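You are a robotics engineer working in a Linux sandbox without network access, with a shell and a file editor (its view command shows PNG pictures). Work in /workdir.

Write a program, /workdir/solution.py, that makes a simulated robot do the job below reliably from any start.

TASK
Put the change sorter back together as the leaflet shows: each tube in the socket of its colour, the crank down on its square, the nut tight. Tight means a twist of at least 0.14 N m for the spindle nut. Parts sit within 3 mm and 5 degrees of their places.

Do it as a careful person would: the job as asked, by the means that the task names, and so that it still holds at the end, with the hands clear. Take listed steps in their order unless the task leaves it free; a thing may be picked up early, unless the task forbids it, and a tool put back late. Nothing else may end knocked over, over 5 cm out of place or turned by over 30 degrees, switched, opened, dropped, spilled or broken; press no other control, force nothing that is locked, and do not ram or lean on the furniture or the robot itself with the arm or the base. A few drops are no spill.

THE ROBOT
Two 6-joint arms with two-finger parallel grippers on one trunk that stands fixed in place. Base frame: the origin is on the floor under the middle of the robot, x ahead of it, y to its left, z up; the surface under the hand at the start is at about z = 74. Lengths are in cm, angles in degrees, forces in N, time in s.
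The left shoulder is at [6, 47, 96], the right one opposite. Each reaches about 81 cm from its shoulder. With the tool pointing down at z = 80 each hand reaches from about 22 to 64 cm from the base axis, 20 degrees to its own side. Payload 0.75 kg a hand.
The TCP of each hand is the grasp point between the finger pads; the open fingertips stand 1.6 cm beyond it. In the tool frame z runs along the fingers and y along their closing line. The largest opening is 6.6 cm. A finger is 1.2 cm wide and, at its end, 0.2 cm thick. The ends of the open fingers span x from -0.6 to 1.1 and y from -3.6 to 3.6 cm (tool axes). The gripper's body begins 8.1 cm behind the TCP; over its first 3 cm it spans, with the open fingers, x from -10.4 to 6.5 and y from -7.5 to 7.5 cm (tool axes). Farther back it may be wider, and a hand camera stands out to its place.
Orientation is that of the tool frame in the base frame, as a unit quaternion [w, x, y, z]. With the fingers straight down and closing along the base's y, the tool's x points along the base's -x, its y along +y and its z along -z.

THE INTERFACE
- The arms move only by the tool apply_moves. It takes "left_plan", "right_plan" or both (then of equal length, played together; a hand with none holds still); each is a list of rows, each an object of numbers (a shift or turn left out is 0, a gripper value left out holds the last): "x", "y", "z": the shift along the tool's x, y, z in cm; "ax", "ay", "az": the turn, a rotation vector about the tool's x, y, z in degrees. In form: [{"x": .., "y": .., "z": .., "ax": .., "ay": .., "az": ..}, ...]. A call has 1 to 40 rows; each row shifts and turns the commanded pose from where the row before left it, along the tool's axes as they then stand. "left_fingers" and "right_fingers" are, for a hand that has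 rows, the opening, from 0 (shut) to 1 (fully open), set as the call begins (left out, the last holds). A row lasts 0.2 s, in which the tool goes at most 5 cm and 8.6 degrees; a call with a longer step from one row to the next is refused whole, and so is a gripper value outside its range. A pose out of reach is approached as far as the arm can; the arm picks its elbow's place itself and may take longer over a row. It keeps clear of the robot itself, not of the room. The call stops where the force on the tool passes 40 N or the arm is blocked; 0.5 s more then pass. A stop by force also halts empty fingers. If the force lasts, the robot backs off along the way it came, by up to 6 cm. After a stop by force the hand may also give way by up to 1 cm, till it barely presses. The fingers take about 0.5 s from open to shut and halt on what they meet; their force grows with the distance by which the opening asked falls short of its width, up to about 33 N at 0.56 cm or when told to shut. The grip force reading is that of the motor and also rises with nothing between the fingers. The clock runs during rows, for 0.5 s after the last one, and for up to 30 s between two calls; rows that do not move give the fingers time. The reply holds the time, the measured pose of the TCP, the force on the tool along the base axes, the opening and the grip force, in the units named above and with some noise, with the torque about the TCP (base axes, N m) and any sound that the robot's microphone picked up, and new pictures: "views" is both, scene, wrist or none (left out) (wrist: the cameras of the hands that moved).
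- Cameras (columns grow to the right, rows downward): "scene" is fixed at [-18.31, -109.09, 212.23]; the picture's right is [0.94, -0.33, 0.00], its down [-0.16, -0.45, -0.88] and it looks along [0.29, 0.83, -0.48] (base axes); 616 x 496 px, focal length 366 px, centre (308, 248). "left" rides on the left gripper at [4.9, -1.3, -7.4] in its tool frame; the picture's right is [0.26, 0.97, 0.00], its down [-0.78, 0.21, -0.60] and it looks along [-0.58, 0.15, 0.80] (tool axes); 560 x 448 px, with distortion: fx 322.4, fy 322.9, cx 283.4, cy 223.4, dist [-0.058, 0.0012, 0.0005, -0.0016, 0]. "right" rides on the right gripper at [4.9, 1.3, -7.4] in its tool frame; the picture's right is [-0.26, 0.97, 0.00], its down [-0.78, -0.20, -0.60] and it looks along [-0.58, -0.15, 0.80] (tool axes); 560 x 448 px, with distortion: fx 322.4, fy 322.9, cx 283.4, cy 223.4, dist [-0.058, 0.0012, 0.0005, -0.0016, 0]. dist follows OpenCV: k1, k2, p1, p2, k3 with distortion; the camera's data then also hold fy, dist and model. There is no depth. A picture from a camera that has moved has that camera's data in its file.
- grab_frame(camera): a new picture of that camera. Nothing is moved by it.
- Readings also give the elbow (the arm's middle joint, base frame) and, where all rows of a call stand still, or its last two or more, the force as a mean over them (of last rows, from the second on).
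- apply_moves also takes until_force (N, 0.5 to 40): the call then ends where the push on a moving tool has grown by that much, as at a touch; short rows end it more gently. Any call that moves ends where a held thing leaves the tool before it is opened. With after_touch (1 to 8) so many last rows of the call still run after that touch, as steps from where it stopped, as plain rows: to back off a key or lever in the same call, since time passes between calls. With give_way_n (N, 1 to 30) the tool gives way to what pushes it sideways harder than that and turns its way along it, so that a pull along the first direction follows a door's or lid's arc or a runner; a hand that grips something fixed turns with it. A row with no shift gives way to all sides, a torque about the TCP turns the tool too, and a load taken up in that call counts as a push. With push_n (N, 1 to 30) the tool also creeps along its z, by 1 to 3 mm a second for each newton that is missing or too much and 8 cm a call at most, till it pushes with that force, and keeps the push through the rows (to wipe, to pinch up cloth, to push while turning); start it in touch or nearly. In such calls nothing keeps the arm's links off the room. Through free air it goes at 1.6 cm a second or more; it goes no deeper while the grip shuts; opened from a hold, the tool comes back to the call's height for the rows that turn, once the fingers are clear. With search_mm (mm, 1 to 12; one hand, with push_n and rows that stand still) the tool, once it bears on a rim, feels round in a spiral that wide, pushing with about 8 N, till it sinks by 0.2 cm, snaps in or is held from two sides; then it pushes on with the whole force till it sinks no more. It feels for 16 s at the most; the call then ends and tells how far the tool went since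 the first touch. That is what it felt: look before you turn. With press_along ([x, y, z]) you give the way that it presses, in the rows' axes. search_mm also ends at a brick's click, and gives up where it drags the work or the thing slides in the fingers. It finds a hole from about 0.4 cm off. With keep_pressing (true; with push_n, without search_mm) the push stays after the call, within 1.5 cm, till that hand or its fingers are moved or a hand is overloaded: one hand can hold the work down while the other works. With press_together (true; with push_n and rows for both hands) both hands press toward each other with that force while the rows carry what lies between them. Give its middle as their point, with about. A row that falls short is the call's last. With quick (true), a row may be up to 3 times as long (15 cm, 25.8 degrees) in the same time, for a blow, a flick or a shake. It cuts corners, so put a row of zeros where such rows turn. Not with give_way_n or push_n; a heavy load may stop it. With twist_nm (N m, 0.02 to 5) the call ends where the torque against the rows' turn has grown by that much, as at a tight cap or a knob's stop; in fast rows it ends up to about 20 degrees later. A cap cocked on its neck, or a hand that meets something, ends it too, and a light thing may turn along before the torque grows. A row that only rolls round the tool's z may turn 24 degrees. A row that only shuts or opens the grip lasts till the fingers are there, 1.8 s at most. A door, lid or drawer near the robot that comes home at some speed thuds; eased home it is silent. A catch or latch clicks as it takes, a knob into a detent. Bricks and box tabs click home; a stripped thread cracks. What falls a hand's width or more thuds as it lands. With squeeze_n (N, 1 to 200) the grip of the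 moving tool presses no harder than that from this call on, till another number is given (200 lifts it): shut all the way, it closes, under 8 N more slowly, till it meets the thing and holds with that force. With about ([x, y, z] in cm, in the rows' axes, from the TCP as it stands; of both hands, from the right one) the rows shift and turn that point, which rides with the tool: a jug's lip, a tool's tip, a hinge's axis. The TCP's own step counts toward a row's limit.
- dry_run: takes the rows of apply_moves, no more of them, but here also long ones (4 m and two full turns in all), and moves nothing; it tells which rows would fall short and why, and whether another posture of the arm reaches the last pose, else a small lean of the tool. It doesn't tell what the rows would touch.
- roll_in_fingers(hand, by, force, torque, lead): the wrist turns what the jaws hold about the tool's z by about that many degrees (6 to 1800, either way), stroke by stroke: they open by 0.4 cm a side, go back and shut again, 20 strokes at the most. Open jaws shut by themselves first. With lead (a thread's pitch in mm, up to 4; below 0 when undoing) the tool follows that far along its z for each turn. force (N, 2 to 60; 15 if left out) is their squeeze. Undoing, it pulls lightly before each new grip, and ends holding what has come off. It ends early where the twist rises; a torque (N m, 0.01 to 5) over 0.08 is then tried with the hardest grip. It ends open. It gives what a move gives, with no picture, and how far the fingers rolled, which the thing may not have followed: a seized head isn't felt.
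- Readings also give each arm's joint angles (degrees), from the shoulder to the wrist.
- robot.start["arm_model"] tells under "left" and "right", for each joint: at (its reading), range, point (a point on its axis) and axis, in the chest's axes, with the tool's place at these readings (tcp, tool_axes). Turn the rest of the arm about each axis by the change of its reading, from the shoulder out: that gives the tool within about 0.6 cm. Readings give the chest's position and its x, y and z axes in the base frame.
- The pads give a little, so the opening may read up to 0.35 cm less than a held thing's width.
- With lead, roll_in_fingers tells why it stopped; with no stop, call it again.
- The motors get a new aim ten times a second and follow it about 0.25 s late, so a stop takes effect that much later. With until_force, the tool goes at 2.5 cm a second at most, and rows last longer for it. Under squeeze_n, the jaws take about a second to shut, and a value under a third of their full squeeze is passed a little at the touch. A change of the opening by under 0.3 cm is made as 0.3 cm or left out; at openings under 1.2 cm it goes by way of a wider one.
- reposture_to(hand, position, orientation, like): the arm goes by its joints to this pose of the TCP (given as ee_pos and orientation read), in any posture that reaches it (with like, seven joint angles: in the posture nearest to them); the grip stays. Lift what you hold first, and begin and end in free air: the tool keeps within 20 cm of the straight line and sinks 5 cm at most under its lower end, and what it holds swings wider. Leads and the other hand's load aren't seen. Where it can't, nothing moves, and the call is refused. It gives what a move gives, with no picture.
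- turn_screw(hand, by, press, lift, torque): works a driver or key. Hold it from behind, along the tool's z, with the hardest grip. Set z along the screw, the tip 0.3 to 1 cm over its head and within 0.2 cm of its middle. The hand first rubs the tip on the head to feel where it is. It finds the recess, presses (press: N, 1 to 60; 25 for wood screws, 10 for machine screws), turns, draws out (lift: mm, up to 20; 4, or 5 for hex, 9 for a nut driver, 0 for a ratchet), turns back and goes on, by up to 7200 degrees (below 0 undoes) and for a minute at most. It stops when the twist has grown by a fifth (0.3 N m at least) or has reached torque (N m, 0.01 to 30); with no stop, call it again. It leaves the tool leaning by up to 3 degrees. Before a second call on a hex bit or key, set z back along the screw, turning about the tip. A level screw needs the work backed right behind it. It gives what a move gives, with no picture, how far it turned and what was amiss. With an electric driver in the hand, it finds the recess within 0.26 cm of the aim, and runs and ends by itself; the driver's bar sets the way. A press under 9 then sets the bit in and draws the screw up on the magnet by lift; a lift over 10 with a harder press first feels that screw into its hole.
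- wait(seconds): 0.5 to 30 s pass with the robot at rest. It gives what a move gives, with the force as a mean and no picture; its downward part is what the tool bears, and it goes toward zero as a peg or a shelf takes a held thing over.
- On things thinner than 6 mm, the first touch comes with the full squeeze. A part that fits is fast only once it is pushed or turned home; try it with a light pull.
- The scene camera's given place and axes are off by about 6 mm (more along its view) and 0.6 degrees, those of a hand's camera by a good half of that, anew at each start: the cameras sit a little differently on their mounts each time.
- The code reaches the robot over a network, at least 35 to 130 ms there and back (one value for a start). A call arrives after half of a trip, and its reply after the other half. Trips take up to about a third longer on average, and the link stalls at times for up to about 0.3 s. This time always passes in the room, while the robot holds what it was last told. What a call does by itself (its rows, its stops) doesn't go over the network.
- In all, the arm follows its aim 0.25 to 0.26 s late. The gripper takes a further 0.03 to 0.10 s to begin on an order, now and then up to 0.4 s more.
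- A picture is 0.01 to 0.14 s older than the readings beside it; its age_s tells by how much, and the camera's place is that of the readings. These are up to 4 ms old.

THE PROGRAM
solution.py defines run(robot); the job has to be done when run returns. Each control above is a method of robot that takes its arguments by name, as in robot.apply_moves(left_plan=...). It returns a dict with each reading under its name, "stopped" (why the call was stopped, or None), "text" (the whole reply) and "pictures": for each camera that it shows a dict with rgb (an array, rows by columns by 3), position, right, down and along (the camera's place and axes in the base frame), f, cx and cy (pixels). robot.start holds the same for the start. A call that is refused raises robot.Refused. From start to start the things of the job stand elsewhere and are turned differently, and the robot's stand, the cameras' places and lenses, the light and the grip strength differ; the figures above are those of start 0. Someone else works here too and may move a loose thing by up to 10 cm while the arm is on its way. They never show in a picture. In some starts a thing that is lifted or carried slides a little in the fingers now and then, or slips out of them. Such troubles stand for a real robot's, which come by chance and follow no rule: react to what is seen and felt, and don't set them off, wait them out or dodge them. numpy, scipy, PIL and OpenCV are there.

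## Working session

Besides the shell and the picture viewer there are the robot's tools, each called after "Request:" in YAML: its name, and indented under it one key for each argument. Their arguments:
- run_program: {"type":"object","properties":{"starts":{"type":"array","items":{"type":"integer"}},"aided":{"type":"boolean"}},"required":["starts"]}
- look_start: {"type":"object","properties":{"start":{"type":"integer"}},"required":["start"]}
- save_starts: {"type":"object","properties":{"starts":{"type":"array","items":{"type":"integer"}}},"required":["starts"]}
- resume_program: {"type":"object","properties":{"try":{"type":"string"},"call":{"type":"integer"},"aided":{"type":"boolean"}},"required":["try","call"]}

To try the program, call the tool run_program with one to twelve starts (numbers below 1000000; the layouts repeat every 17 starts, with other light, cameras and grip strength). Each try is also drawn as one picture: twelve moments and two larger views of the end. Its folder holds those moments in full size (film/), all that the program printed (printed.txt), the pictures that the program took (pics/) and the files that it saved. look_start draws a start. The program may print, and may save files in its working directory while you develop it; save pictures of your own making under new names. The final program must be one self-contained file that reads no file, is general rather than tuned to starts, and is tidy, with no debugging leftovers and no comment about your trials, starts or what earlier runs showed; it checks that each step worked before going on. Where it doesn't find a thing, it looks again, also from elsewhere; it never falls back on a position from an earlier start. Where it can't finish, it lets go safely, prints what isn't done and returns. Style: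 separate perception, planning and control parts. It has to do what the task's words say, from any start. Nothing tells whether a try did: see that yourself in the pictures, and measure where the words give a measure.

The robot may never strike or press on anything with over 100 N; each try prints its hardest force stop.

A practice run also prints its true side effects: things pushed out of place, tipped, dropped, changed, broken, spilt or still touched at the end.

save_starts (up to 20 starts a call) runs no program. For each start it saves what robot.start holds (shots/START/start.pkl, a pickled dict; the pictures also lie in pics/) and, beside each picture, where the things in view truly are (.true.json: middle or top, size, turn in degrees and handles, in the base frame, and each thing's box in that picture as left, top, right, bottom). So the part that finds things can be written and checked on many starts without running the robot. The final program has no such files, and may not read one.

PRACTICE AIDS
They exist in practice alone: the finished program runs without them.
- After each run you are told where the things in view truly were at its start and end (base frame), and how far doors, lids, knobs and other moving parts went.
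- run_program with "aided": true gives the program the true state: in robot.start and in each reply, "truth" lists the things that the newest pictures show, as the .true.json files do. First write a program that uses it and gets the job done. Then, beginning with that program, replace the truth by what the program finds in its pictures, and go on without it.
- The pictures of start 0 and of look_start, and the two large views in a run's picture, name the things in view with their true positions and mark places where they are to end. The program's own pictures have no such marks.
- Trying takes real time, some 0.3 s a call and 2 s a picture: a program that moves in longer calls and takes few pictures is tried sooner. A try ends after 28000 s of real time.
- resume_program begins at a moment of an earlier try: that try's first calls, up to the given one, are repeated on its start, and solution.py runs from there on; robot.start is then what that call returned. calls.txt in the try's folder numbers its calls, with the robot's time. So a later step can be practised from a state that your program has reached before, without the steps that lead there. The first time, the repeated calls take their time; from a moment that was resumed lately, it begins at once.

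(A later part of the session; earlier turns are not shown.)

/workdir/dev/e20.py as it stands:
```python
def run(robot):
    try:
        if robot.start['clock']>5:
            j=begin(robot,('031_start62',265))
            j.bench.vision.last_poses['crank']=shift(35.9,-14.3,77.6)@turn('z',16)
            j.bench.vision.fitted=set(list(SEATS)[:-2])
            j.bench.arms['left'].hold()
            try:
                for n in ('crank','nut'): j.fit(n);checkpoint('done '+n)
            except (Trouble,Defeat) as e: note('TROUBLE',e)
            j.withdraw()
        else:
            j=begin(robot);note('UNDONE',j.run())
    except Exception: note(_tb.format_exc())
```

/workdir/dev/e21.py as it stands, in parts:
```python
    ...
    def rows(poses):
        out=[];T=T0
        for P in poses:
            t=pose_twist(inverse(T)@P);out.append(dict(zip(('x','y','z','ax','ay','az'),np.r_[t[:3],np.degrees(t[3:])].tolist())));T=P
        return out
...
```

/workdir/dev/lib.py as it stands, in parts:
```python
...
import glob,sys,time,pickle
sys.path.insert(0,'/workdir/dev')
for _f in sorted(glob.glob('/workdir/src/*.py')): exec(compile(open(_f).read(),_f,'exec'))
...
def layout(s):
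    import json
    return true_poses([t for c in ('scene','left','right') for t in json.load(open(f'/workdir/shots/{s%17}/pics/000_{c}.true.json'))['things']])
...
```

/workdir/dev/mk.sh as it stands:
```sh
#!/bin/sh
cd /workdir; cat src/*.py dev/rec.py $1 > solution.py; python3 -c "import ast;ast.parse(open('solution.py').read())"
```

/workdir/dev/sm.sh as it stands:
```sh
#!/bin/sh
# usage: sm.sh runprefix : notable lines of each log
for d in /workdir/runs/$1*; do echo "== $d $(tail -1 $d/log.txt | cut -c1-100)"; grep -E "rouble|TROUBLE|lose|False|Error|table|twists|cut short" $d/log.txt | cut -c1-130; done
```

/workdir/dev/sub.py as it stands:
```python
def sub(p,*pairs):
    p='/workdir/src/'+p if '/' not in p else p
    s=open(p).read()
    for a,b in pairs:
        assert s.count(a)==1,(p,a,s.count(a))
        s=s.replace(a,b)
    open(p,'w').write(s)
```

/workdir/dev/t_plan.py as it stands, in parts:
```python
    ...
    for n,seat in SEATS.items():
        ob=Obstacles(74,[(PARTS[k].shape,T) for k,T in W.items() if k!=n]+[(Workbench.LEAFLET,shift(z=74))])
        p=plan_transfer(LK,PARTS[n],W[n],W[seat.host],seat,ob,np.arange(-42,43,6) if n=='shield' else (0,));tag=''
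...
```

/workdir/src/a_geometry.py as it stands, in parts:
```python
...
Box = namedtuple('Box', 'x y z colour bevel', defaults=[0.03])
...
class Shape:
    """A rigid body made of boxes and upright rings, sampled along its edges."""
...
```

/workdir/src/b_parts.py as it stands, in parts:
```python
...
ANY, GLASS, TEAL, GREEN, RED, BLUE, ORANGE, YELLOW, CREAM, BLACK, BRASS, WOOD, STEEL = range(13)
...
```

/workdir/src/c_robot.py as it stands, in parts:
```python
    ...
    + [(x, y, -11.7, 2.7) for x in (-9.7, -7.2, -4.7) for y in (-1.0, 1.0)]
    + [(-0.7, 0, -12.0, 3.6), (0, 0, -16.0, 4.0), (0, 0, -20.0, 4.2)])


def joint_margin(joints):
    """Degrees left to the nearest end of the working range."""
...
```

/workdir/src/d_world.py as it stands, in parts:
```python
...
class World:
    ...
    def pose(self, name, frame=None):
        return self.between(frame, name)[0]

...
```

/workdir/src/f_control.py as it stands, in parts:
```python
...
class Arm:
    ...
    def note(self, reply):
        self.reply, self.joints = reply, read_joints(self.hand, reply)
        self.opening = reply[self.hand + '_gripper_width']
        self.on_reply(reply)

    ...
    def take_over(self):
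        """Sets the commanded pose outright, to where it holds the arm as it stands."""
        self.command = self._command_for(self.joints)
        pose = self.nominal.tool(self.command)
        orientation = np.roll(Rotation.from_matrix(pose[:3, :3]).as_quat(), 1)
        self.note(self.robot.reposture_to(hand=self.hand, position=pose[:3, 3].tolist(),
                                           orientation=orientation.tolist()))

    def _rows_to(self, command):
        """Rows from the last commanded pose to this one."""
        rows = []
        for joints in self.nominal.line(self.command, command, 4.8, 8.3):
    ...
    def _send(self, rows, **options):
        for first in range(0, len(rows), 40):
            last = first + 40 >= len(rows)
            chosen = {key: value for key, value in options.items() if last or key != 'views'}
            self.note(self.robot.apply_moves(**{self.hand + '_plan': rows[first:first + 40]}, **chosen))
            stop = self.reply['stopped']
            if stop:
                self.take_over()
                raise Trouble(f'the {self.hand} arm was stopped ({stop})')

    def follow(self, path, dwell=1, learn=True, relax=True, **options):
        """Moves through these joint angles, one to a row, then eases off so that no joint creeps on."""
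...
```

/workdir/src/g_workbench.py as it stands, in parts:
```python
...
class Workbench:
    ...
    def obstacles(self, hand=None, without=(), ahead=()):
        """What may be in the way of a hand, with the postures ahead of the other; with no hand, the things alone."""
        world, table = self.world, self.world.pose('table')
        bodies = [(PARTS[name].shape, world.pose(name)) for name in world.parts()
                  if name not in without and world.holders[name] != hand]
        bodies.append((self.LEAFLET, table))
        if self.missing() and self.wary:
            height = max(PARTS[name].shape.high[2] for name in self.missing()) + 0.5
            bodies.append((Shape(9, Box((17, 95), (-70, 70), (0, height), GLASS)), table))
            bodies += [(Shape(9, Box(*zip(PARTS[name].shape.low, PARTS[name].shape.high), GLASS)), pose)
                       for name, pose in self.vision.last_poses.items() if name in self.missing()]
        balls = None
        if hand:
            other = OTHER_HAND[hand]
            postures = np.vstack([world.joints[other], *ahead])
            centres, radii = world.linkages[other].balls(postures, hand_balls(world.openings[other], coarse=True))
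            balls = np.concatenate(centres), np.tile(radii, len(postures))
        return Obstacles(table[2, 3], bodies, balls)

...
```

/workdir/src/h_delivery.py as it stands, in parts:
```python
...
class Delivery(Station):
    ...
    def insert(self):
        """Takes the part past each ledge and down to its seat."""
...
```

```bash
cd /workdir && cat dev/sub.py && cat > /tmp/ed.py <<'E'
import sys;sys.path.insert(0,'/workdir/dev')
from sub import sub
sub('c_robot',("""            (0, 0, -16.0, 4.0), (0, 0, -20.0, 4.2)])
""","""""")) if 0 else None
sub('/workdir/src/c_robot.py',("""(0, 0, -16.0, 4.0), (0, 0, -20.0, 4.2)])
""","""(0, 0, -16.0, 4.0), (0, 0, -20.0, 4.2)])
# The plate that both arms stand on.
PLINTH = Shape(9, Box((-30, 18.5), (-70, 70), (70, 82.5), BLACK))
"""))
sub('/workdir/src/g_workbench.py',("bodies.append((self.LEAFLET, table))","bodies += [(self.LEAFLET, table), (PLINTH, np.eye(4))]"))
sub('/workdir/src/f_control.py',("""        self.note(self.robot.reposture_to(hand=self.hand, position=pose[:3, 3].tolist(),
                                           orientation=orientation.tolist()))
""","""        try:
            self.note(self.robot.reposture_to(hand=self.hand, position=pose[:3, 3].tolist(),
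                                              orientation=orientation.tolist()))
        except self.robot.Refused:
            self.command = self.joints
"""),
("""            self.note(self.robot.apply_moves(**{self.hand + '_plan': rows[first:first + 40]}, **chosen))
            stop = self.reply['stopped']
            if stop:
""","""            try:
                self.note(self.robot.apply_moves(**{self.hand + '_plan': rows[first:first + 40]}, **chosen))
                stop = self.reply['stopped'] or ('out of reach' in self.reply['text'] and 'a row fell short')
            except self.robot.Refused as refusal:
                stop = refusal
            if stop:
"""))
E
python3 /tmp/ed.py; cd dev; sed -i 's/+\[(Workbench.LEAFLET,shift(z=74))\]/+[(Workbench.LEAFLET,shift(z=74)),(PLINTH,np.eye(4))]/' t_plan.py; cat /tmp/tp.txt; python3 -c "
from lib import *
for s in range(17):
    W=layout(s);print(s,sorted((round(T[0,3]),n) for n,T in W.items())[:3])
"
```

```text
def sub(p,*pairs):
    p='/workdir/src/'+p if '/' not in p else p
    s=open(p).read()
    for a,b in pairs:
        assert s.count(a)==1,(p,a,s.count(a))
        s=s.replace(a,b)
    open(p,'w').write(s)
14 | qua r 25 3.5 | dim l 20 4.2 | nic l 40 3.4 | pen l-30 5.5 | shi T12 l 40 8.6| rai l 25 3.5 | bow r 40 3.3 | dis r 40 3.7 | cra r 50 7.4 | nut r 45 19.3 23s
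15 | qua l 35 5.5 | dim l 10 1.2 | nic l-35 3.3 | pen l 20 4.1 | shi l 20 2.3 | rai l 10 1.5 | bow Rr(49,-30)4.0 r 45 4.0| dis l 40 3.9 | cra l 30 4.5 | nut Rr(29,-4)15.4 l 45 15.4 32s
16 | qua l 10 1.1 | dim l 35 3.9 | nic l 20 5.1 | pen l 30 5.7 | shi l 20 2.8 | rai l 20 1.6 | bow r 45 4.8 | dis r 45 4.0 | cra r 50 7.1 | nut Rr(29,2)15.6 l 45 15.6 27s
0 [(30, 'nickel tube'), (34, 'crank'), (37, 'base')]
1 [(31, 'crank'), (34, 'quarter tube'), (36, 'rail')]
2 [(21, 'nickel tube'), (26, 'crank'), (31, 'dime tube')]
3 [(29, 'nickel tube'), (31, 'crank'), (33, 'quarter tube')]
4 [(30, 'penny tube'), (32, 'crank'), (34, 'quarter tube')]
5 [(30, 'nickel tube'), (31, 'crank'), (33, 'penny tube')]
6 [(39, 'nut'), (43, 'crank'), (43, 'dime tube')]
7 [(29, 'nut'), (30, 'dime tube'), (32, 'nickel tube')]
8 [(33, 'nickel tube'), (35, 'crank'), (37, 'rail')]
9 [(28, 'nickel tube'), (29, 'quarter tube'), (31, 'penny tube')]
10 [(33, 'nut'), (36, 'dime tube'), (36, 'quarter tube')]
11 [(36, 'crank'), (36, 'penny tube'), (38, 'dime tube')]
12 [(34, 'dime tube'), (35, 'nickel tube'), (36, 'penny tube')]
13 [(31, 'crank'), (33, 'nickel tube'), (37, 'disc')]
14 [(32, 'quarter tube'), (36, 'penny tube'), (38, 'nut')]
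15 [(29, 'dime tube'), (30, 'crank'), (30, 'penny tube')]
16 [(31, 'quarter tube'), (35, 'nickel tube'), (36, 'crank')]
```

```bash
cd /workdir && for s in 48 50 52; do echo == $s; grep -E "nut|strokes|amiss|stopped|pulled|shield" runs/032_start$s/log.txt | grep -v twists | cut -c1-130; done
```

```text
== 48
114  249 pick shield left 6.76 lean 35 tip 6 base
122  266 grip shield 0.31 0.40 [0.05 -0.00 0.07 | 0.0 -0.1 -0.0]
124  269 station shield base left 5.29 0.00
129  282 CHECKPOINT hover shield
131  284 aimed shield [0.09 0.23 8.04 | 5.0 -0.1 -0.0]
133  288 landed shield 0 [-0.16 -0.06 6.68 | -0.4 0.5 0.0] -1.09 True
135  291 lower shield [-0.12 -0.05 3.80 | -0.2 0.3 0.1]
137  294 lower shield [-0.10 -0.04 1.79 | -0.2 -0.1 0.1]
138  296 home shield [-0.15 -0.05 0.82 | -0.1 0.3 -0.2]
141  300 released shield True [0.00 -0.01 -0.03 | 0.0 -0.3 -0.1] True
141  300 CHECKPOINT done shield
259  528 pick nut right 20.67 lean 45 tip 0 base
266  562 grip nut 2.65 2.80 [-0.01 0.00 0.14 | -0.0 -0.2 -0.0]
268  564 trouble the right arm was stopped (stopped in row 5 (right hand): the held thing left the tool; the commanded pose is now
270  566 lose nut
275  582 pick nut right 20.65 lean 45 tip 0 base
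283  612 grip nut 2.65 2.80 [-0.07 0.00 0.01 | -0.0 0.1 -0.0]
285  615 station nut base right 19.51 90
290  638 CHECKPOINT hover nut
292  641 aimed nut [-0.01 0.02 0.72 | -0.0 0.2 0.1]
294  644 landed nut 0 [0.03 -0.03 0.02 | -0.0 0.3 -0.1] -0.41 True
295  646 home nut [0.03 -0.01 0.01 | 0.0 -0.1 0.0]
299  655 pulled [-0.00 0.05 0.01 | 1.2 1.0 -90.2]
303  661 released nut True [-0.00 -0.00 -0.02 | 0.2 0.4 0.0] True
303  661 station nut base right 17.74 80
333  748 strokes True 0.64 []
359  818 strokes True 0.54 []
384  887 strokes True 0.46 []
407  954 strokes True 0.34 []
434 1026 strokes True 0.24 []
457 1094 strokes True 0.15 []
480 1162 strokes True 0.04 []
494 1204 strokes False 0.03 []
508 1233 strokes False 0.03 [0.19]
515 1246 strokes False 0.02 [0.19 0.28]
523 1261 strokes False 0.02 [0.19 0.28 0.25]
531 1278 strokes False 0.03 [0.19 0.28 0.25 0.25]
539 1293 strokes False 0.03 [0.19 0.28 0.25 0.25 0.25]
546 1306 strokes False 0.03 [0.19 0.28 0.25 | 14.3 14.3 16.6]
547 1309 CHECKPOINT done nut
== 50
106  232 pick shield left 2.65 lean 20 tip 0 base
113  252 grip shield 0.29 0.40 [-0.10 -0.00 -0.13 | 0.0 -0.2 -0.0]
115  255 station shield base left 2.88 0.00
121  275 CHECKPOINT hover shield
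122  277 aimed shield [0.13 -0.15 8.21 | -5.1 -0.1 0.3]
124  280 landed shield 0 [-0.15 0.09 7.20 | 0.2 0.3 0.0] -0.57 True
126  283 lower shield [-0.09 0.01 4.66 | 0.1 0.3 -0.1]
128  286 lower shield [0.00 -0.06 2.28 | -0.1 0.2 0.0]
129  289 home shield [-0.13 0.07 0.76 | 0.2 0.3 -0.0]
132  293 released shield True [0.00 -0.01 -0.05 | -0.3 -0.1 -0.0] True
132  293 CHECKPOINT done shield
241  504 pick nut right 16.15 lean 10 tip 0 table
248  535 grip nut 2.67 2.80 [0.02 -0.00 -0.08 | 0.0 -0.0 -0.0]
250  537 station nut table right 0.73 0.00
254  545 CHECKPOINT hover nut
255  547 home nut [-0.09 -0.04 -0.09 | -0.0 0.1 0.1]
258  551 released nut True [-0.19 0.04 -0.00 | -0.0 0.0 -0.0] True
258  551 pick nut left 16.19 lean 45 tip 0 base
267  595 grip nut 2.65 2.80 [-0.06 -0.00 0.05 | 0.0 0.0 0.0]
269  598 station nut base left 13.51 95
274  619 CHECKPOINT hover nut
276  622 aimed nut [-0.05 0.07 0.91 | 0.1 -0.1 -0.1]
278  625 landed nut 0 [-0.02 0.03 0.00 | -0.0 -0.9 0.0] -0.43 True
279  627 home nut [-0.05 0.03 -0.00 | -0.1 0.2 0.1]
283  637 pulled [0.03 -0.01 -0.01 | -0.5 -1.0 -95.1]
287  643 released nut True [-0.02 0.02 -0.02 | 0.3 -0.6 0.0] True
287  643 station nut base left 13.37 95
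311  719 strokes True 0.61 []
330  776 strokes True 0.48 []
348  831 strokes True 0.35 []
366  887 strokes True 0.22 []
385  944 strokes True 0.10 []
403 1001 strokes False 0.00 []
417 1031 strokes False -0.00 [0.17]
425 1048 strokes False 0.00 [0.17 0.23]
433 1064 strokes False -0.00 [0.17 0.23 0.22]
440 1078 strokes False -0.01 [0.17 0.23 0.22 0.34]
447 1091 strokes False -0.01 [0.17 0.23 0.22 0.34 0.35]
448 1094 CHECKPOINT done nut
== 52
161  417 pick shield left 10.18 lean 45 tip 0 base
169  437 grip shield 0.30 0.40 [0.18 -0.00 0.02 | 0.0 0.1 0.0]
174  453 pick shield right 0 lean 30 tip 0 base
181  466 grip shield 0.30 0.40 [0.06 0.00 0.04 | 0.0 0.1 -0.0]
184  471 station shield base right 1.76 0.00
189  489 CHECKPOINT hover shield
191  492 aimed shield [0.02 -0.18 7.94 | -4.7 -0.1 0.1]
193  496 landed shield 0 [0.08 0.04 7.06 | 0.2 -0.0 0.1] -0.71 True
195  499 lower shield [-0.04 -0.04 4.62 | 0.2 0.1 0.0]
197  502 lower shield [-0.01 -0.02 2.08 | 0.2 -0.1 -0.0]
198  505 home shield [0.10 0.07 0.73 | 0.3 -0.2 -0.1]
201  509 released shield True [0.00 0.01 -0.06 | -0.1 0.1 0.1] True
201  509 CHECKPOINT done shield
344  829 pick nut left 20.21 lean 55 tip 0 base
352  867 grip nut 2.69 2.80 [0.11 0.00 0.04 | 0.0 0.2 0.0]
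354  870 station nut base left 14.47 85
360  895 CHECKPOINT hover nut
362  898 aimed nut [0.04 -0.03 0.73 | 0.1 -0.2 0.0]
364  901 landed nut 0 [-0.01 0.03 0.03 | 0.3 -0.6 -0.0] -0.40 True
365  903 home nut [-0.02 0.04 0.03 | 0.3 -0.1 0.2]
369  912 pulled [0.02 -0.03 -0.01 | -0.5 -0.1 -84.8]
373  918 released nut True [-0.03 0.01 -0.01 | 0.1 -0.7 0.0] True
373  918 station nut base left 15.13 85
396  990 strokes True 0.65 []
414 1043 strokes True 0.55 []
432 1098 strokes True 0.46 []
451 1153 strokes True 0.34 []
469 1207 strokes True 0.24 []
487 1261 strokes True 0.14 []
505 1315 strokes True 0.05 []
519 1358 strokes False 0.04 []
533 1388 strokes False 0.03 [0.22]
542 1406 strokes False 0.04 [0.22 0.23]
550 1423 strokes False 0.03 [0.22 0.23 0.18]
556 1432 strokes False 0.03 [0.22 0.23 0.18 0.34]
561 1441 strokes False 0.03 [0.22 0.23 0.18 0.34 0.39]
562 1444 CHECKPOINT done nut
```

```bash
cd /workdir && sed -i "s/for n in ('crank','nut'): j.fit/for n in ('crank',): j.fit/" dev/e20.py && dev/mk.sh dev/e20.py
```

```text
(no output)
```

Request:
resume_program:
  try: "031_start62"
  call: 265

```text
start 62: the program ran to its end; ended at 681 s after 54 calls; force stops 0; side effects: none; picture: runs/034_start62/film.png
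truly, at the start (base frame, cm): change sorter base middle [53.7, 2.8, 83.5], turned -105.0 degrees; dime tube middle [38.2, 28.2, 77.7], turned 53.0 degrees; penny tube middle [36.2, 3.9, 77.7], turned -118.0 degrees; nickel tube middle [40.2, 20.7, 77.7], turned 72.0 degrees; quarter tube middle [43.3, 32.7, 77.7], turned -23.0 degrees; front shield middle [72.1, 24.3, 78.2], turned -110.0 degrees; coin rail middle [50.3, 25.4, 74.8], turned -93.0 degrees; hopper bowl middle [52.0, -24.5, 75.9], turned -8.0 degrees; pocket disc middle [58.2, -42.8, 76.7], turned 4.0 degrees; hand crank middle [36.4, -14.0, 75.6], turned 17.0 degrees; spindle nut middle [48.0, -35.7, 74.7], turned 126.0 degrees
truly, at the end (base frame, cm): change sorter base middle [53.6, 2.7, 83.5], turned -105.0 degrees; dime tube middle [50.0, 9.5, 79.7], turned -84.0 degrees; penny tube middle [49.0, 6.0, 79.7], turned -91.0 degrees; nickel tube middle [48.1, 2.5, 79.7], turned -41.0 degrees; quarter tube middle [47.1, -1.3, 79.7], turned -156.0 degrees; front shield middle [46.0, 4.8, 79.8], turned 75.0 degrees; coin rail middle [47.7, 4.3, 84.6], turned -105.0 degrees; hopper bowl middle [54.9, 2.5, 87.7], turned -107.0 degrees; pocket disc middle [55.2, 2.2, 89.0], turned 120.0 degrees; hand crank middle [56.0, 2.7, 92.5], turned 29.0 degrees
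```

```bash
cd /workdir; cat runs/034*/log.txt | cut -c1-150
```

```text
269  569 pick crank right 23.69 lean 90 tip 0 table
278  591 grip crank 0.72 0.78 [0.09 0.00 -0.08 | 0.0 -0.1 0.0]
280  594 station crank table right 1.07 0.00
284  606 CHECKPOINT hover crank
285  608 home crank [0.07 -0.01 -0.13 | -0.2 0.1 0.1]
288  613 released crank True [0.27 0.94 -0.46 | 34.9 -3.5 10.8] False
288  613 pick crank right 6.27 lean 45 tip 0 disc
295  625 grip crank 3.14 3.20 [0.02 0.00 0.30 | 0.0 0.2 -0.0]
297  628 station crank disc right 2.44 0.00
302  646 CHECKPOINT hover crank
303  648 aimed crank [0.04 0.14 1.31 | -3.7 3.5 -0.1]
305  651 landed crank 0 [0.03 0.19 0.83 | 0.1 -0.4 -0.3] 0.03 False
309  657 aimed crank [0.33 0.04 1.37 | -3.2 3.1 0.7]
311  660 landed crank 1 [-0.06 -0.02 0.04 | -0.2 0.7 0.7] -0.76 True
312  662 home crank [0.00 -0.00 0.03 | -0.0 -0.0 -0.0]
315  667 released crank True [-0.02 -0.01 0.00 | -0.8 0.1 -0.4] True
315  667 CHECKPOINT done crank
```

Request:
run_program:
  starts: [54,56,58,59,61,66,70,72,68,74,80,81]

```text
start 54: the program ran to its end; ended at 1317 s after 521 calls; force stops 0; side effects: none; picture: runs/035_start54/film.png
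truly, at the start (base frame, cm): change sorter base middle [52.5, 6.2, 83.5], turned -96.0 degrees; dime tube middle [39.3, 18.9, 77.7], turned 33.0 degrees; penny tube middle [34.3, 28.5, 77.7], turned 148.0 degrees; nickel tube middle [29.4, 38.4, 77.7], turned -18.0 degrees; quarter tube middle [32.7, 4.0, 77.7], turned -27.0 degrees; front shield middle [58.9, 29.8, 78.2], turned -99.0 degrees; coin rail middle [47.0, 34.2, 74.8], turned 89.0 degrees; hopper bowl middle [49.1, -18.2, 75.9], turned -143.0 degrees; pocket disc middle [55.4, -35.3, 76.7], turned 17.0 degrees; hand crank middle [30.8, 16.1, 75.6], turned 111.0 degrees; spindle nut middle [35.9, -22.6, 74.7], turned -17.0 degrees; shield stand middle [59.0, 29.8, 75.1], turned -99.0 degrees; leaflet middle [76.1, -11.3, 87.3], turned -94.0 degrees
truly, at the end (base frame, cm): change sorter base middle [52.4, 6.2, 83.5], turned -96.0 degrees; dime tube middle [47.7, 12.3, 79.7], turned -78.0 degrees; penny tube middle [47.4, 8.8, 79.7], turned 69.0 degrees; nickel tube middle [47.0, 5.1, 79.7], turned -146.0 degrees; quarter tube middle [46.6, 1.1, 79.7], turned -13.0 degrees; front shield middle [44.6, 7.0, 79.8], turned -96.0 degrees; coin rail middle [46.3, 6.8, 84.6], turned -96.0 degrees; hopper bowl middle [53.7, 6.0, 87.7], turned -96.0 degrees; pocket disc middle [54.2, 6.0, 89.0], turned -5.0 degrees; hand crank middle [55.1, 6.0, 92.5], turned -1.0 degrees; spindle nut middle [54.1, 6.1, 92.5], turned 23.0 degrees

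start 56: the program ran to its end; ended at 502 s after 195 calls; force stops 0; side effects: none; picture: runs/035_start56/film.png
truly, at the start (base frame, cm): change sorter base middle [46.8, -5.0, 83.5], turned -90.0 degrees; dime tube middle [42.0, 7.7, 77.7], turned -76.0 degrees; penny tube middle [33.1, -6.9, 77.7], turned 59.0 degrees; nickel tube middle [29.7, 0.4, 77.7], turned 13.0 degrees; quarter tube middle [44.9, 42.1, 77.7], turned -72.0 degrees; front shield middle [46.3, 19.0, 78.2], turned -110.0 degrees; coin rail middle [35.5, 16.7, 74.8], turned -83.0 degrees; hopper bowl middle [56.9, -27.3, 75.9], turned 56.0 degrees; pocket disc middle [59.3, -46.1, 76.7], turned 177.0 degrees; hand crank middle [31.3, -21.5, 75.6], turned 55.0 degrees; spindle nut middle [42.0, -31.4, 74.7], turned -11.0 degrees; shield stand middle [46.4, 19.0, 75.1], turned -110.0 degrees
truly, at the end (base frame, cm): change sorter base middle [46.8, -5.0, 83.5], turned -90.0 degrees; dime tube middle [41.5, 0.5, 79.7], turned -94.0 degrees; penny tube middle [41.6, -3.0, 79.7], turned 46.0 degrees; nickel tube middle [41.5, -6.7, 79.7], turned 84.0 degrees; quarter tube middle [41.5, -10.6, 79.7], turned 137.0 degrees; front shield middle [46.5, 18.6, 78.2], turned -110.0 degrees; coin rail middle [35.5, 16.7, 74.8], turned -83.0 degrees; hopper bowl middle [56.9, -27.3, 75.9], turned 56.0 degrees; pocket disc middle [59.3, -46.1, 76.7], turned 177.0 degrees; hand crank middle [31.3, -21.5, 75.6], turned 55.0 degrees
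Stopped: not found: shield.

start 58: the program ran to its end; ended at 1109 s after 442 calls; force stops 0; side effects: none; picture: runs/035_start58/film.png
truly, at the start (base frame, cm): change sorter base middle [46.0, 2.3, 83.5], turned -86.0 degrees; dime tube middle [29.9, 31.3, 77.7], turned 167.0 degrees; penny tube middle [51.0, 29.9, 77.7], turned -18.0 degrees; nickel tube middle [32.1, 21.6, 77.7], turned -146.0 degrees; quarter tube middle [50.6, 43.5, 77.7], turned -39.0 degrees; front shield middle [62.1, 26.9, 78.2], turned -64.0 degrees; coin rail middle [42.3, 25.4, 74.8], turned -94.0 degrees; hopper bowl middle [41.8, -20.8, 75.9], turned 121.0 degrees; pocket disc middle [59.7, -34.0, 76.7], turned 85.0 degrees; hand crank middle [36.6, -37.0, 75.6], turned -76.0 degrees; spindle nut middle [28.9, -6.1, 74.7], turned 80.0 degrees
truly, at the end (base frame, cm): change sorter base middle [46.1, 2.4, 83.5], turned -86.0 degrees; dime tube middle [40.4, 7.6, 79.7], turned -18.0 degrees; penny tube middle [40.6, 4.1, 79.7], turned -29.0 degrees; nickel tube middle [40.9, 0.4, 79.7], turned 116.0 degrees; quarter tube middle [41.3, -3.5, 79.7], turned -163.0 degrees; front shield middle [38.2, 1.9, 79.8], turned -86.0 degrees; coin rail middle [40.0, 2.0, 84.6], turned -86.0 degrees; hopper bowl middle [47.3, 2.5, 87.7], turned -86.0 degrees; pocket disc middle [47.7, 2.6, 89.0], turned 79.0 degrees; hand crank middle [47.9, 3.4, 92.5], turned 79.0 degrees; spindle nut middle [47.8, 2.6, 92.5], turned 161.0 degrees

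start 59: the program ran to its end; ended at 1419 s after 604 calls; force stops 0; side effects: none; picture: runs/035_start59/film.png
truly, at the start (base frame, cm): change sorter base middle [56.6, -4.2, 83.5], turned -112.0 degrees; dime tube middle [42.5, 19.1, 77.7], turned -168.0 degrees; penny tube middle [50.3, 36.9, 77.7], turned 16.0 degrees; nickel tube middle [33.1, 23.4, 77.7], turned 123.0 degrees; quarter tube middle [61.1, 25.5, 77.7], turned -97.0 degrees; front shield middle [68.1, 18.1, 78.2], turned -95.0 degrees; coin rail middle [36.6, 1.6, 74.8], turned -72.0 degrees; hopper bowl middle [58.9, -37.9, 75.9], turned 150.0 degrees; pocket disc middle [37.9, -35.8, 76.7], turned -169.0 degrees; hand crank middle [34.7, -17.3, 75.6], turned 97.0 degrees; spindle nut middle [40.3, -25.9, 74.7], turned -167.0 degrees
truly, at the end (base frame, cm): change sorter base middle [56.6, -4.4, 83.5], turned -113.0 degrees; dime tube middle [53.9, 2.8, 79.7], turned -44.0 degrees; penny tube middle [52.5, -0.4, 79.7], turned 84.0 degrees; nickel tube middle [51.0, -3.8, 79.7], turned 0.0 degrees; quarter tube middle [49.5, -7.3, 79.7], turned -111.0 degrees; front shield middle [49.3, -1.3, 79.8], turned -113.0 degrees; coin rail middle [51.0, -2.0, 84.6], turned -113.0 degrees; hopper bowl middle [57.8, -4.9, 87.7], turned -114.0 degrees; pocket disc middle [58.1, -5.0, 89.0], turned -55.0 degrees; hand crank middle [57.4, -5.4, 92.5], turned -149.0 degrees

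start 61: the program ran to its end; ended at 512 s after 202 calls; force stops 0; side effects: none; picture: runs/035_start61/film.png
truly, at the start (base frame, cm): change sorter base middle [50.5, -0.3, 83.5], turned -86.0 degrees; dime tube middle [35.7, 6.1, 77.7], turned 157.0 degrees; penny tube middle [40.9, -16.4, 77.7], turned 82.0 degrees; nickel tube middle [37.0, 10.9, 77.7], turned 72.0 degrees; quarter tube middle [35.5, 22.6, 77.7], turned 106.0 degrees; front shield middle [54.2, 21.3, 78.2], turned -84.0 degrees; coin rail middle [44.7, 22.3, 74.8], turned 84.0 degrees; hopper bowl middle [53.0, -21.0, 75.9], turned -76.0 degrees; pocket disc middle [56.4, -36.2, 76.7], turned -63.0 degrees; hand crank middle [39.8, -37.4, 75.6], turned 79.0 degrees; spindle nut middle [33.4, -12.3, 74.7], turned -180.0 degrees; shield stand middle [54.4, 21.3, 75.1], turned -84.0 degrees
truly, at the end (base frame, cm): change sorter base middle [50.5, -0.3, 83.5], turned -86.0 degrees; dime tube middle [44.9, 4.9, 79.7], turned 131.0 degrees; penny tube middle [45.1, 1.4, 79.7], turned 113.0 degrees; nickel tube middle [45.4, -2.4, 79.7], turned 5.0 degrees; quarter tube middle [45.6, -6.2, 79.7], turned -9.0 degrees; front shield middle [51.7, 25.0, 76.3], turned -106.0 degrees; coin rail middle [44.7, 22.3, 74.8], turned 84.0 degrees; hopper bowl middle [53.0, -21.0, 75.9], turned -76.0 degrees; pocket disc middle [56.4, -36.2, 76.7], turned -63.0 degrees; hand crank middle [39.8, -37.4, 75.6], turned 79.0 degrees; spindle nut middle [33.4, -12.3, 74.7], turned -180.0 degrees
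Stopped: not found: shield.

start 66: the program ran to its end; ended at 1234 s after 497 calls; force stops 0; side effects: none; picture: runs/035_start66/film.png
truly, at the start (base frame, cm): change sorter base middle [50.8, 4.2, 83.5], turned -86.0 degrees; dime tube middle [28.9, 33.2, 77.7], turned 101.0 degrees; penny tube middle [30.4, 27.6, 77.7], turned -73.0 degrees; nickel tube middle [34.2, 43.1, 77.7], turned 43.0 degrees; quarter tube middle [52.4, 32.5, 77.7], turned 154.0 degrees; front shield middle [60.7, 32.6, 78.2], turned -80.0 degrees; coin rail middle [44.2, 30.2, 74.8], turned -87.0 degrees; hopper bowl middle [60.8, -14.8, 75.9], turned 75.0 degrees; pocket disc middle [40.0, -14.6, 76.7], turned -26.0 degrees; hand crank middle [30.5, 3.3, 75.6], turned -89.0 degrees; spindle nut middle [38.3, -36.1, 74.7], turned -60.0 degrees; shield stand middle [60.9, 32.6, 75.1], turned -80.0 degrees
truly, at the end (base frame, cm): change sorter base middle [50.8, 4.2, 83.5], turned -86.0 degrees; dime tube middle [45.1, 9.4, 79.7], turned -90.0 degrees; penny tube middle [45.3, 5.8, 79.7], turned -144.0 degrees; nickel tube middle [45.6, 2.2, 79.7], turned -86.0 degrees; quarter tube middle [45.8, -1.8, 79.7], turned 52.0 degrees; front shield middle [42.9, 3.6, 79.8], turned -86.0 degrees; coin rail middle [44.7, 3.7, 84.6], turned -86.0 degrees; hopper bowl middle [52.1, 4.2, 87.7], turned -85.0 degrees; pocket disc middle [52.5, 4.2, 89.0], turned -26.0 degrees; hand crank middle [53.4, 3.8, 92.5], turned -25.0 degrees; spindle nut middle [52.5, 4.3, 92.5], turned 101.0 degrees

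start 70: the program ran to its end; ended at 1411 s after 586 calls; force stops 0; side effects: none; picture: runs/035_start70/film.png
truly, at the start (base frame, cm): change sorter base middle [40.4, -5.1, 83.5], turned -173.0 degrees; dime tube middle [30.9, 28.4, 77.7], turned -133.0 degrees; penny tube middle [48.9, 8.5, 77.7], turned 119.0 degrees; nickel tube middle [21.4, 16.9, 77.7], turned -89.0 degrees; quarter tube middle [37.5, 10.4, 77.7], turned -168.0 degrees; front shield middle [53.0, 22.7, 78.2], turned -108.0 degrees; coin rail middle [40.3, 32.5, 74.8], turned 92.0 degrees; hopper bowl middle [49.4, -24.8, 75.9], turned -86.0 degrees; pocket disc middle [33.8, -40.5, 76.7], turned -114.0 degrees; hand crank middle [26.9, -22.4, 75.6], turned -13.0 degrees; spindle nut middle [58.4, -40.4, 74.7], turned -163.0 degrees; leaflet middle [74.5, -20.9, 87.3], turned -90.0 degrees; shield stand middle [53.1, 22.7, 75.1], turned -108.0 degrees
truly, at the end (base frame, cm): change sorter base middle [39.9, -7.7, 83.5], turned -28.0 degrees; dime tube middle [32.5, -9.7, 79.7], turned 164.0 degrees; penny tube middle [35.6, -11.4, 79.7], turned -137.0 degrees; nickel tube middle [38.9, -13.1, 79.7], turned 103.0 degrees; quarter tube middle [42.3, -15.0, 79.7], turned 42.0 degrees; front shield middle [36.1, -14.6, 79.8], turned 152.0 degrees; coin rail middle [37.0, -13.0, 84.6], turned -28.0 degrees; hopper bowl middle [40.4, -6.5, 87.7], turned -29.0 degrees; pocket disc middle [40.6, -6.2, 89.0], turned -75.0 degrees; hand crank middle [41.4, -6.0, 92.5], turned 15.0 degrees; spindle nut middle [40.7, -6.2, 92.5], turned 88.0 degrees

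start 72: the program ran to its end; ended at 1079 s after 445 calls; force stops 0; side effects: none; picture: runs/035_start72/film.png
truly, at the start (base frame, cm): change sorter base middle [46.5, 0.8, 83.5], turned -173.0 degrees; dime tube middle [36.4, 36.2, 77.7], turned -144.0 degrees; penny tube middle [30.2, -2.9, 77.7], turned -97.0 degrees; nickel tube middle [36.2, 30.6, 77.7], turned 151.0 degrees; quarter tube middle [34.2, 15.2, 77.7], turned 10.0 degrees; front shield middle [58.6, 29.2, 78.2], turned -61.0 degrees; coin rail middle [43.7, 26.0, 74.8], turned 80.0 degrees; hopper bowl middle [51.8, -23.5, 75.9], turned -51.0 degrees; pocket disc middle [46.2, -43.9, 76.7], turned 15.0 degrees; hand crank middle [32.0, -25.3, 75.6], turned -116.0 degrees; spindle nut middle [57.2, -40.7, 74.7], turned -107.0 degrees; shield stand middle [58.7, 29.3, 75.1], turned -61.0 degrees
truly, at the end (base frame, cm): change sorter base middle [46.5, 0.7, 83.5], turned -173.0 degrees; dime tube middle [51.4, 6.7, 79.7], turned 84.0 degrees; penny tube middle [47.9, 6.3, 79.7], turned -122.0 degrees; nickel tube middle [44.2, 5.8, 79.7], turned -27.0 degrees; quarter tube middle [40.3, 5.4, 79.7], turned 121.0 degrees; coin rail middle [45.8, 6.8, 84.6], turned -173.0 degrees; hopper bowl middle [46.7, -0.6, 87.7], turned -173.0 degrees; pocket disc middle [46.8, -1.0, 89.0], turned 157.0 degrees; hand crank middle [47.1, -0.1, 92.5], turned 67.0 degrees; spindle nut middle [46.7, -1.0, 92.5], turned 59.0 degrees

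start 68: the program ran to its end; ended at 308 s after 111 calls; force stops 0; side effects: none; picture: runs/035_start68/film.png
truly, at the start (base frame, cm): change sorter base middle [36.8, 13.2, 83.5], turned 97.0 degrees; dime tube middle [38.3, 54.4, 77.7], turned -87.0 degrees; penny tube middle [38.5, 27.2, 77.7], turned -52.0 degrees; nickel tube middle [29.9, 28.6, 77.7], turned 161.0 degrees; quarter tube middle [66.2, 26.8, 77.7], turned 159.0 degrees; front shield middle [56.8, 43.4, 78.2], turned -85.0 degrees; coin rail middle [39.1, 41.3, 74.8], turned -86.0 degrees; hopper bowl middle [56.4, -3.8, 75.9], turned -29.0 degrees; pocket disc middle [46.9, -20.5, 76.7], turned 18.0 degrees; hand crank middle [32.9, -28.8, 75.6], turned 143.0 degrees; spindle nut middle [37.6, -9.6, 74.7], turned -20.0 degrees; shield stand middle [56.9, 43.5, 75.1], turned -85.0 degrees; leaflet middle [77.1, -4.8, 87.3], turned -94.0 degrees
truly, at the end (base frame, cm): change sorter base middle [36.8, 13.2, 83.5], turned 97.0 degrees; dime tube middle [38.3, 54.4, 77.7], turned -87.0 degrees; penny tube middle [38.5, 27.2, 77.7], turned -52.0 degrees; nickel tube middle [29.9, 28.6, 77.7], turned 161.0 degrees; quarter tube middle [42.4, 19.0, 80.0], turned 94.0 degrees; front shield middle [56.8, 43.4, 78.2], turned -85.0 degrees; coin rail middle [39.1, 41.3, 74.8], turned -86.0 degrees; hopper bowl middle [56.4, -3.8, 75.9], turned -29.0 degrees; pocket disc middle [46.9, -20.5, 76.7], turned 18.0 degrees; hand crank middle [32.9, -28.8, 75.6], turned 143.0 degrees; spindle nut middle [37.6, -9.6, 74.7], turned -20.0 degrees
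Stopped: not found: quarter tube.

start 74: the program ran to its end; ended at 1565 s after 720 calls; force stops 0; side effects: none; picture: runs/035_start74/film.png
truly, at the start (base frame, cm): change sorter base middle [56.8, 0.0, 83.5], turned -90.0 degrees; dime tube middle [43.4, -10.4, 77.7], turned -178.0 degrees; penny tube middle [49.9, 38.5, 77.7], turned 105.0 degrees; nickel tube middle [79.7, 30.6, 77.7], turned 90.0 degrees; quarter tube middle [44.3, 8.5, 77.7], turned 69.0 degrees; front shield middle [62.0, 24.8, 78.2], turned -102.0 degrees; coin rail middle [46.1, 24.2, 74.8], turned -47.0 degrees; hopper bowl middle [56.9, -21.1, 75.9], turned -86.0 degrees; pocket disc middle [48.0, -39.8, 76.7], turned -18.0 degrees; hand crank middle [42.3, -29.5, 75.6], turned 169.0 degrees; spindle nut middle [39.1, -5.3, 74.7], turned 161.0 degrees; shield stand middle [62.2, 24.8, 75.1], turned -102.0 degrees
truly, at the end (base frame, cm): change sorter base middle [56.8, 0.0, 83.5], turned -90.0 degrees; dime tube middle [51.5, 5.5, 79.7], turned 124.0 degrees; penny tube middle [51.4, 2.0, 79.7], turned 178.0 degrees; nickel tube middle [51.5, -1.7, 79.7], turned 83.0 degrees; quarter tube middle [51.5, -5.7, 79.7], turned 87.0 degrees; coin rail middle [50.6, -0.1, 84.6], turned -90.0 degrees; hopper bowl middle [58.0, -0.1, 87.7], turned -89.0 degrees; pocket disc middle [58.5, -0.1, 89.0], turned -86.0 degrees; hand crank middle [57.8, -0.2, 92.5], turned -175.0 degrees

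start 80: the program ran to its end; ended at 1258 s after 523 calls; force stops 0; side effects: none; picture: runs/035_start80/film.png
truly, at the start (base frame, cm): change sorter base middle [54.9, 11.9, 83.5], turned -112.0 degrees; dime tube middle [33.5, 39.8, 77.7], turned 34.0 degrees; penny tube middle [35.8, 25.6, 77.7], turned -10.0 degrees; nickel tube middle [35.4, 30.7, 77.7], turned -52.0 degrees; quarter tube middle [37.8, 15.4, 77.7], turned -177.0 degrees; front shield middle [66.5, 37.0, 78.2], turned -115.0 degrees; coin rail middle [45.9, 40.0, 74.8], turned -115.0 degrees; hopper bowl middle [51.0, -14.8, 75.9], turned -81.0 degrees; pocket disc middle [50.3, -30.0, 76.7], turned -46.0 degrees; hand crank middle [38.7, -12.4, 75.6], turned 101.0 degrees; spindle nut middle [45.4, -4.4, 74.7], turned -94.0 degrees
truly, at the end (base frame, cm): change sorter base middle [54.9, 11.9, 83.5], turned -112.0 degrees; dime tube middle [52.1, 19.1, 79.7], turned 71.0 degrees; penny tube middle [50.7, 15.8, 79.7], turned 116.0 degrees; nickel tube middle [49.3, 12.4, 79.7], turned 156.0 degrees; quarter tube middle [47.9, 8.8, 79.7], turned 132.0 degrees; front shield middle [47.6, 14.9, 79.8], turned 68.0 degrees; coin rail middle [49.2, 14.2, 84.6], turned -112.0 degrees; hopper bowl middle [56.1, 11.4, 87.7], turned -111.0 degrees; pocket disc middle [56.6, 11.3, 89.0], turned 22.0 degrees; hand crank middle [56.3, 12.0, 92.5], turned 112.0 degrees; spindle nut middle [56.5, 11.3, 92.5], turned -60.0 degrees

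start 81: the program ran to its end; ended at 555 s after 215 calls; force stops 0; side effects: none; picture: runs/035_start81/film.png
truly, at the start (base frame, cm): change sorter base middle [45.2, 4.8, 83.5], turned -84.0 degrees; dime tube middle [48.9, 19.3, 77.7], turned 114.0 degrees; penny tube middle [37.9, 32.2, 77.7], turned -122.0 degrees; nickel tube middle [33.1, 33.1, 77.7], turned 17.0 degrees; quarter tube middle [59.1, 5.8, 77.7], turned -90.0 degrees; front shield middle [56.9, 29.9, 78.2], turned -103.0 degrees; coin rail middle [46.7, 31.9, 74.8], turned -98.0 degrees; hopper bowl middle [52.4, -20.2, 75.9], turned 89.0 degrees; pocket disc middle [37.2, -36.8, 76.7], turned 68.0 degrees; hand crank middle [30.5, 17.4, 75.6], turned 102.0 degrees; spindle nut middle [40.6, -15.2, 74.7], turned 87.0 degrees; shield stand middle [57.0, 29.9, 75.1], turned -103.0 degrees
truly, at the end (base frame, cm): change sorter base middle [45.2, 4.8, 83.5], turned -84.0 degrees; dime tube middle [39.3, 9.7, 79.7], turned 64.0 degrees; penny tube middle [39.6, 6.2, 79.7], turned 33.0 degrees; nickel tube middle [40.1, 2.5, 79.7], turned 143.0 degrees; quarter tube middle [40.5, -1.4, 79.7], turned -95.0 degrees; front shield middle [57.1, 29.9, 78.2], turned -103.0 degrees; coin rail middle [46.7, 31.9, 74.8], turned -98.0 degrees; hopper bowl middle [52.4, -20.2, 75.9], turned 89.0 degrees; pocket disc middle [37.2, -36.8, 76.7], turned 68.0 degrees; hand crank middle [30.5, 17.4, 75.6], turned 102.0 degrees; spindle nut middle [40.6, -15.2, 74.7], turned 87.0 degrees
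Stopped: not found: shield.
```

```bash
cd /workdir; dev/sm.sh 035 | grep -v -E "twists|station|strokes False"
```

```text
== /workdir/runs/035_start54 521 1317 UNDONE []
125  296 landed shield 0 [0.15 0.08 7.36 | -0.3 -1.5 0.0] -0.41 False
164  385 trouble the bowl is not where it was
166  387 lose bowl
186  436 landed bowl 0 [0.31 -0.37 7.47 | 4.5 2.8 -0.5] 0.22 False
192  446 landed bowl 1 [0.05 0.29 7.60 | 1.6 1.0 -0.7] 0.35 False
198  455 landed bowl 2 [-0.15 0.40 7.63 | 0.8 1.1 -0.6] 0.38 False
203  462 landed bowl 3 [-0.28 0.05 7.61 | 0.5 0.9 0.4] 0.36 False
208  470 landed bowl 4 [-0.11 0.04 7.59 | 0.7 1.1 3.5] 0.34 False
213  477 landed bowl 5 [-0.33 0.02 7.62 | 0.6 1.2 -0.6] 0.37 False
218  484 landed bowl 6 [0.04 0.35 7.59 | 0.9 0.7 -2.2] 0.34 False
231  505 landed bowl 0 [-0.02 0.06 0.93 | 1.6 0.8 0.3] 0.24 False
236  513 landed bowl 1 [-0.03 0.05 0.91 | 1.4 0.5 0.3] 0.22 False
242  522 landed bowl 2 [0.01 0.09 0.37 | 1.0 0.8 -0.3] -0.32 False
248  531 landed bowl 3 [0.10 0.05 0.33 | 1.5 1.2 0.0] -0.36 False
305  651 pick nut right 16.79 lean 10 tip 0 table
== /workdir/runs/035_start56 195  502 UNDONE ['shield', 'rail', 'bowl', 'disc', 'crank', 'nut']
117  278 trouble the left arm was stopped (stopped in row 6 (left hand): the held thing left the tool; the commanded pose is now t
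118  278 lose shield
== /workdir/runs/035_start58 442 1109 UNDONE []
207  452 trouble in seat the disc jams
208  454 trouble the disc jams
217  469 landed disc 0 [0.27 0.13 6.86 | 0.3 -0.3 -0.2] 0.04 False
== /workdir/runs/035_start59 604 1419 UNDONE []
113  252 trouble the fingers missed the shield
213  452 landed disc 0 [-0.05 0.06 6.65 | 0.1 -0.6 -0.2] -0.17 False
245  519 landed crank 0 [-0.06 -0.06 0.83 | 0.3 1.5 0.2] 0.03 False
250  527 landed crank 1 [-0.07 -0.14 0.82 | 0.0 0.7 -0.3] 0.02 False
256  537 landed crank 2 [0.07 -0.11 0.81 | 0.2 0.6 0.5] 0.01 False
285  618 landed nut 0 [0.11 0.00 0.49 | 0.2 -0.5 0.1] 0.06 False
291  627 landed nut 1 [0.02 -0.04 0.41 | 0.3 0.8 -0.6] -0.02 False
== /workdir/runs/035_start61 202  512 UNDONE ['shield', 'rail', 'bowl', 'disc', 'crank', 'nut']
124  297 trouble the left arm was stopped (stopped in row 6 (left hand): the held thing left the tool; the commanded pose is now t
125  298 lose shield
== /workdir/runs/035_start66 497 1234 UNDONE []
158  348 pick bowl right 3.98 lean 20 tip 0 table
204  446 landed bowl 0 [-0.02 0.07 0.82 | 3.2 2.4 0.5] 0.13 False
234  508 landed disc 0 [0.06 -0.08 6.79 | 0.1 0.1 -0.2] -0.03 False
271  574 pick nut right 16.43 lean 10 tip 0 table
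== /workdir/runs/035_start68 111  308 UNDONE ['quarter tube', 'dime tube', 'nickel tube', 'penny tube', 'shield', 'rail', 'bowl',
 31   82 trouble the left arm was stopped (stopped in row 9 (left hand): the held thing left the tool; the commanded pose is now t
 32   83 lose quarter tube
== /workdir/runs/035_start70 586 1411 UNDONE ['rail', 'crank']
164  355 trouble the right arm was stopped (stopped in row 7 (right hand): the held thing left the tool; the commanded pose is now
166  356 lose bowl
217  462 landed disc 0 [-0.05 -0.04 6.73 | 0.0 -0.2 0.0] -0.09 False
256  560 trouble the nut is not where it was
260  586 trouble the nut is not where it was
262  588 lose nut
421 1011 trouble the fingers miss the nut
442 1085 trouble in seat the right arm was stopped (stopped in row 9 (right hand): the held thing left the tool; the commanded pos
465 1137 trouble the fingers miss the nut
487 1212 trouble in seat the right arm was stopped (stopped in row 8 (right hand): the held thing left the tool; the commanded pos
== /workdir/runs/035_start72 445 1079 UNDONE []
212  466 trouble in seat the disc jams
213  469 trouble the disc jams
247  533 landed crank 0 [-0.10 -0.07 0.80 | -0.0 -0.3 0.2] 0.00 False
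== /workdir/runs/035_start74 720 1565 UNDONE []
 82  202 landed nickel tube 0 [-0.32 0.12 1.09 | 0.5 2.3 0.1] 0.06 False
235  509 landed crank 0 [-0.13 -0.16 0.84 | -0.4 0.2 0.0] 0.04 False
265  592 landed nut 0 [0.14 0.08 0.48 | 0.0 1.3 0.1] 0.05 False
626 1383 trouble the left arm was stopped (stopped in row 3 (left hand): the held thing left the tool; the commanded pose is now t
== /workdir/runs/035_start80 523 1258 UNDONE []
127  280 landed shield 0 [0.11 0.09 7.29 | -0.1 -1.7 0.2] -0.48 False
161  336 pick bowl right 2.15 lean 20 tip 0 table
199  420 landed bowl 0 [-0.05 -0.14 7.26 | -4.6 -1.2 -0.1] 0.01 False
217  447 pick disc right 2.46 lean 20 tip 0 table
280  605 landed crank 0 [-0.13 0.00 0.82 | -0.1 0.1 -0.1] 0.02 False
286  614 landed crank 1 [-0.02 -0.04 0.84 | -0.3 0.1 -0.0] 0.04 False
315  694 landed nut 0 [0.02 -0.26 0.50 | -0.1 -0.2 -0.4] 0.07 False
321  703 landed nut 1 [-0.02 -0.23 0.49 | -0.1 -0.2 0.1] 0.06 False
== /workdir/runs/035_start81 215  555 UNDONE ['shield', 'rail', 'bowl', 'disc', 'crank', 'nut']
 17   47 pick quarter tube left 6.43 lean 50 tip 0 table
137  334 trouble the left arm was stopped (stopped in row 6 (left hand): the held thing left the tool; the commanded pose is now t
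138  335 lose shield
```

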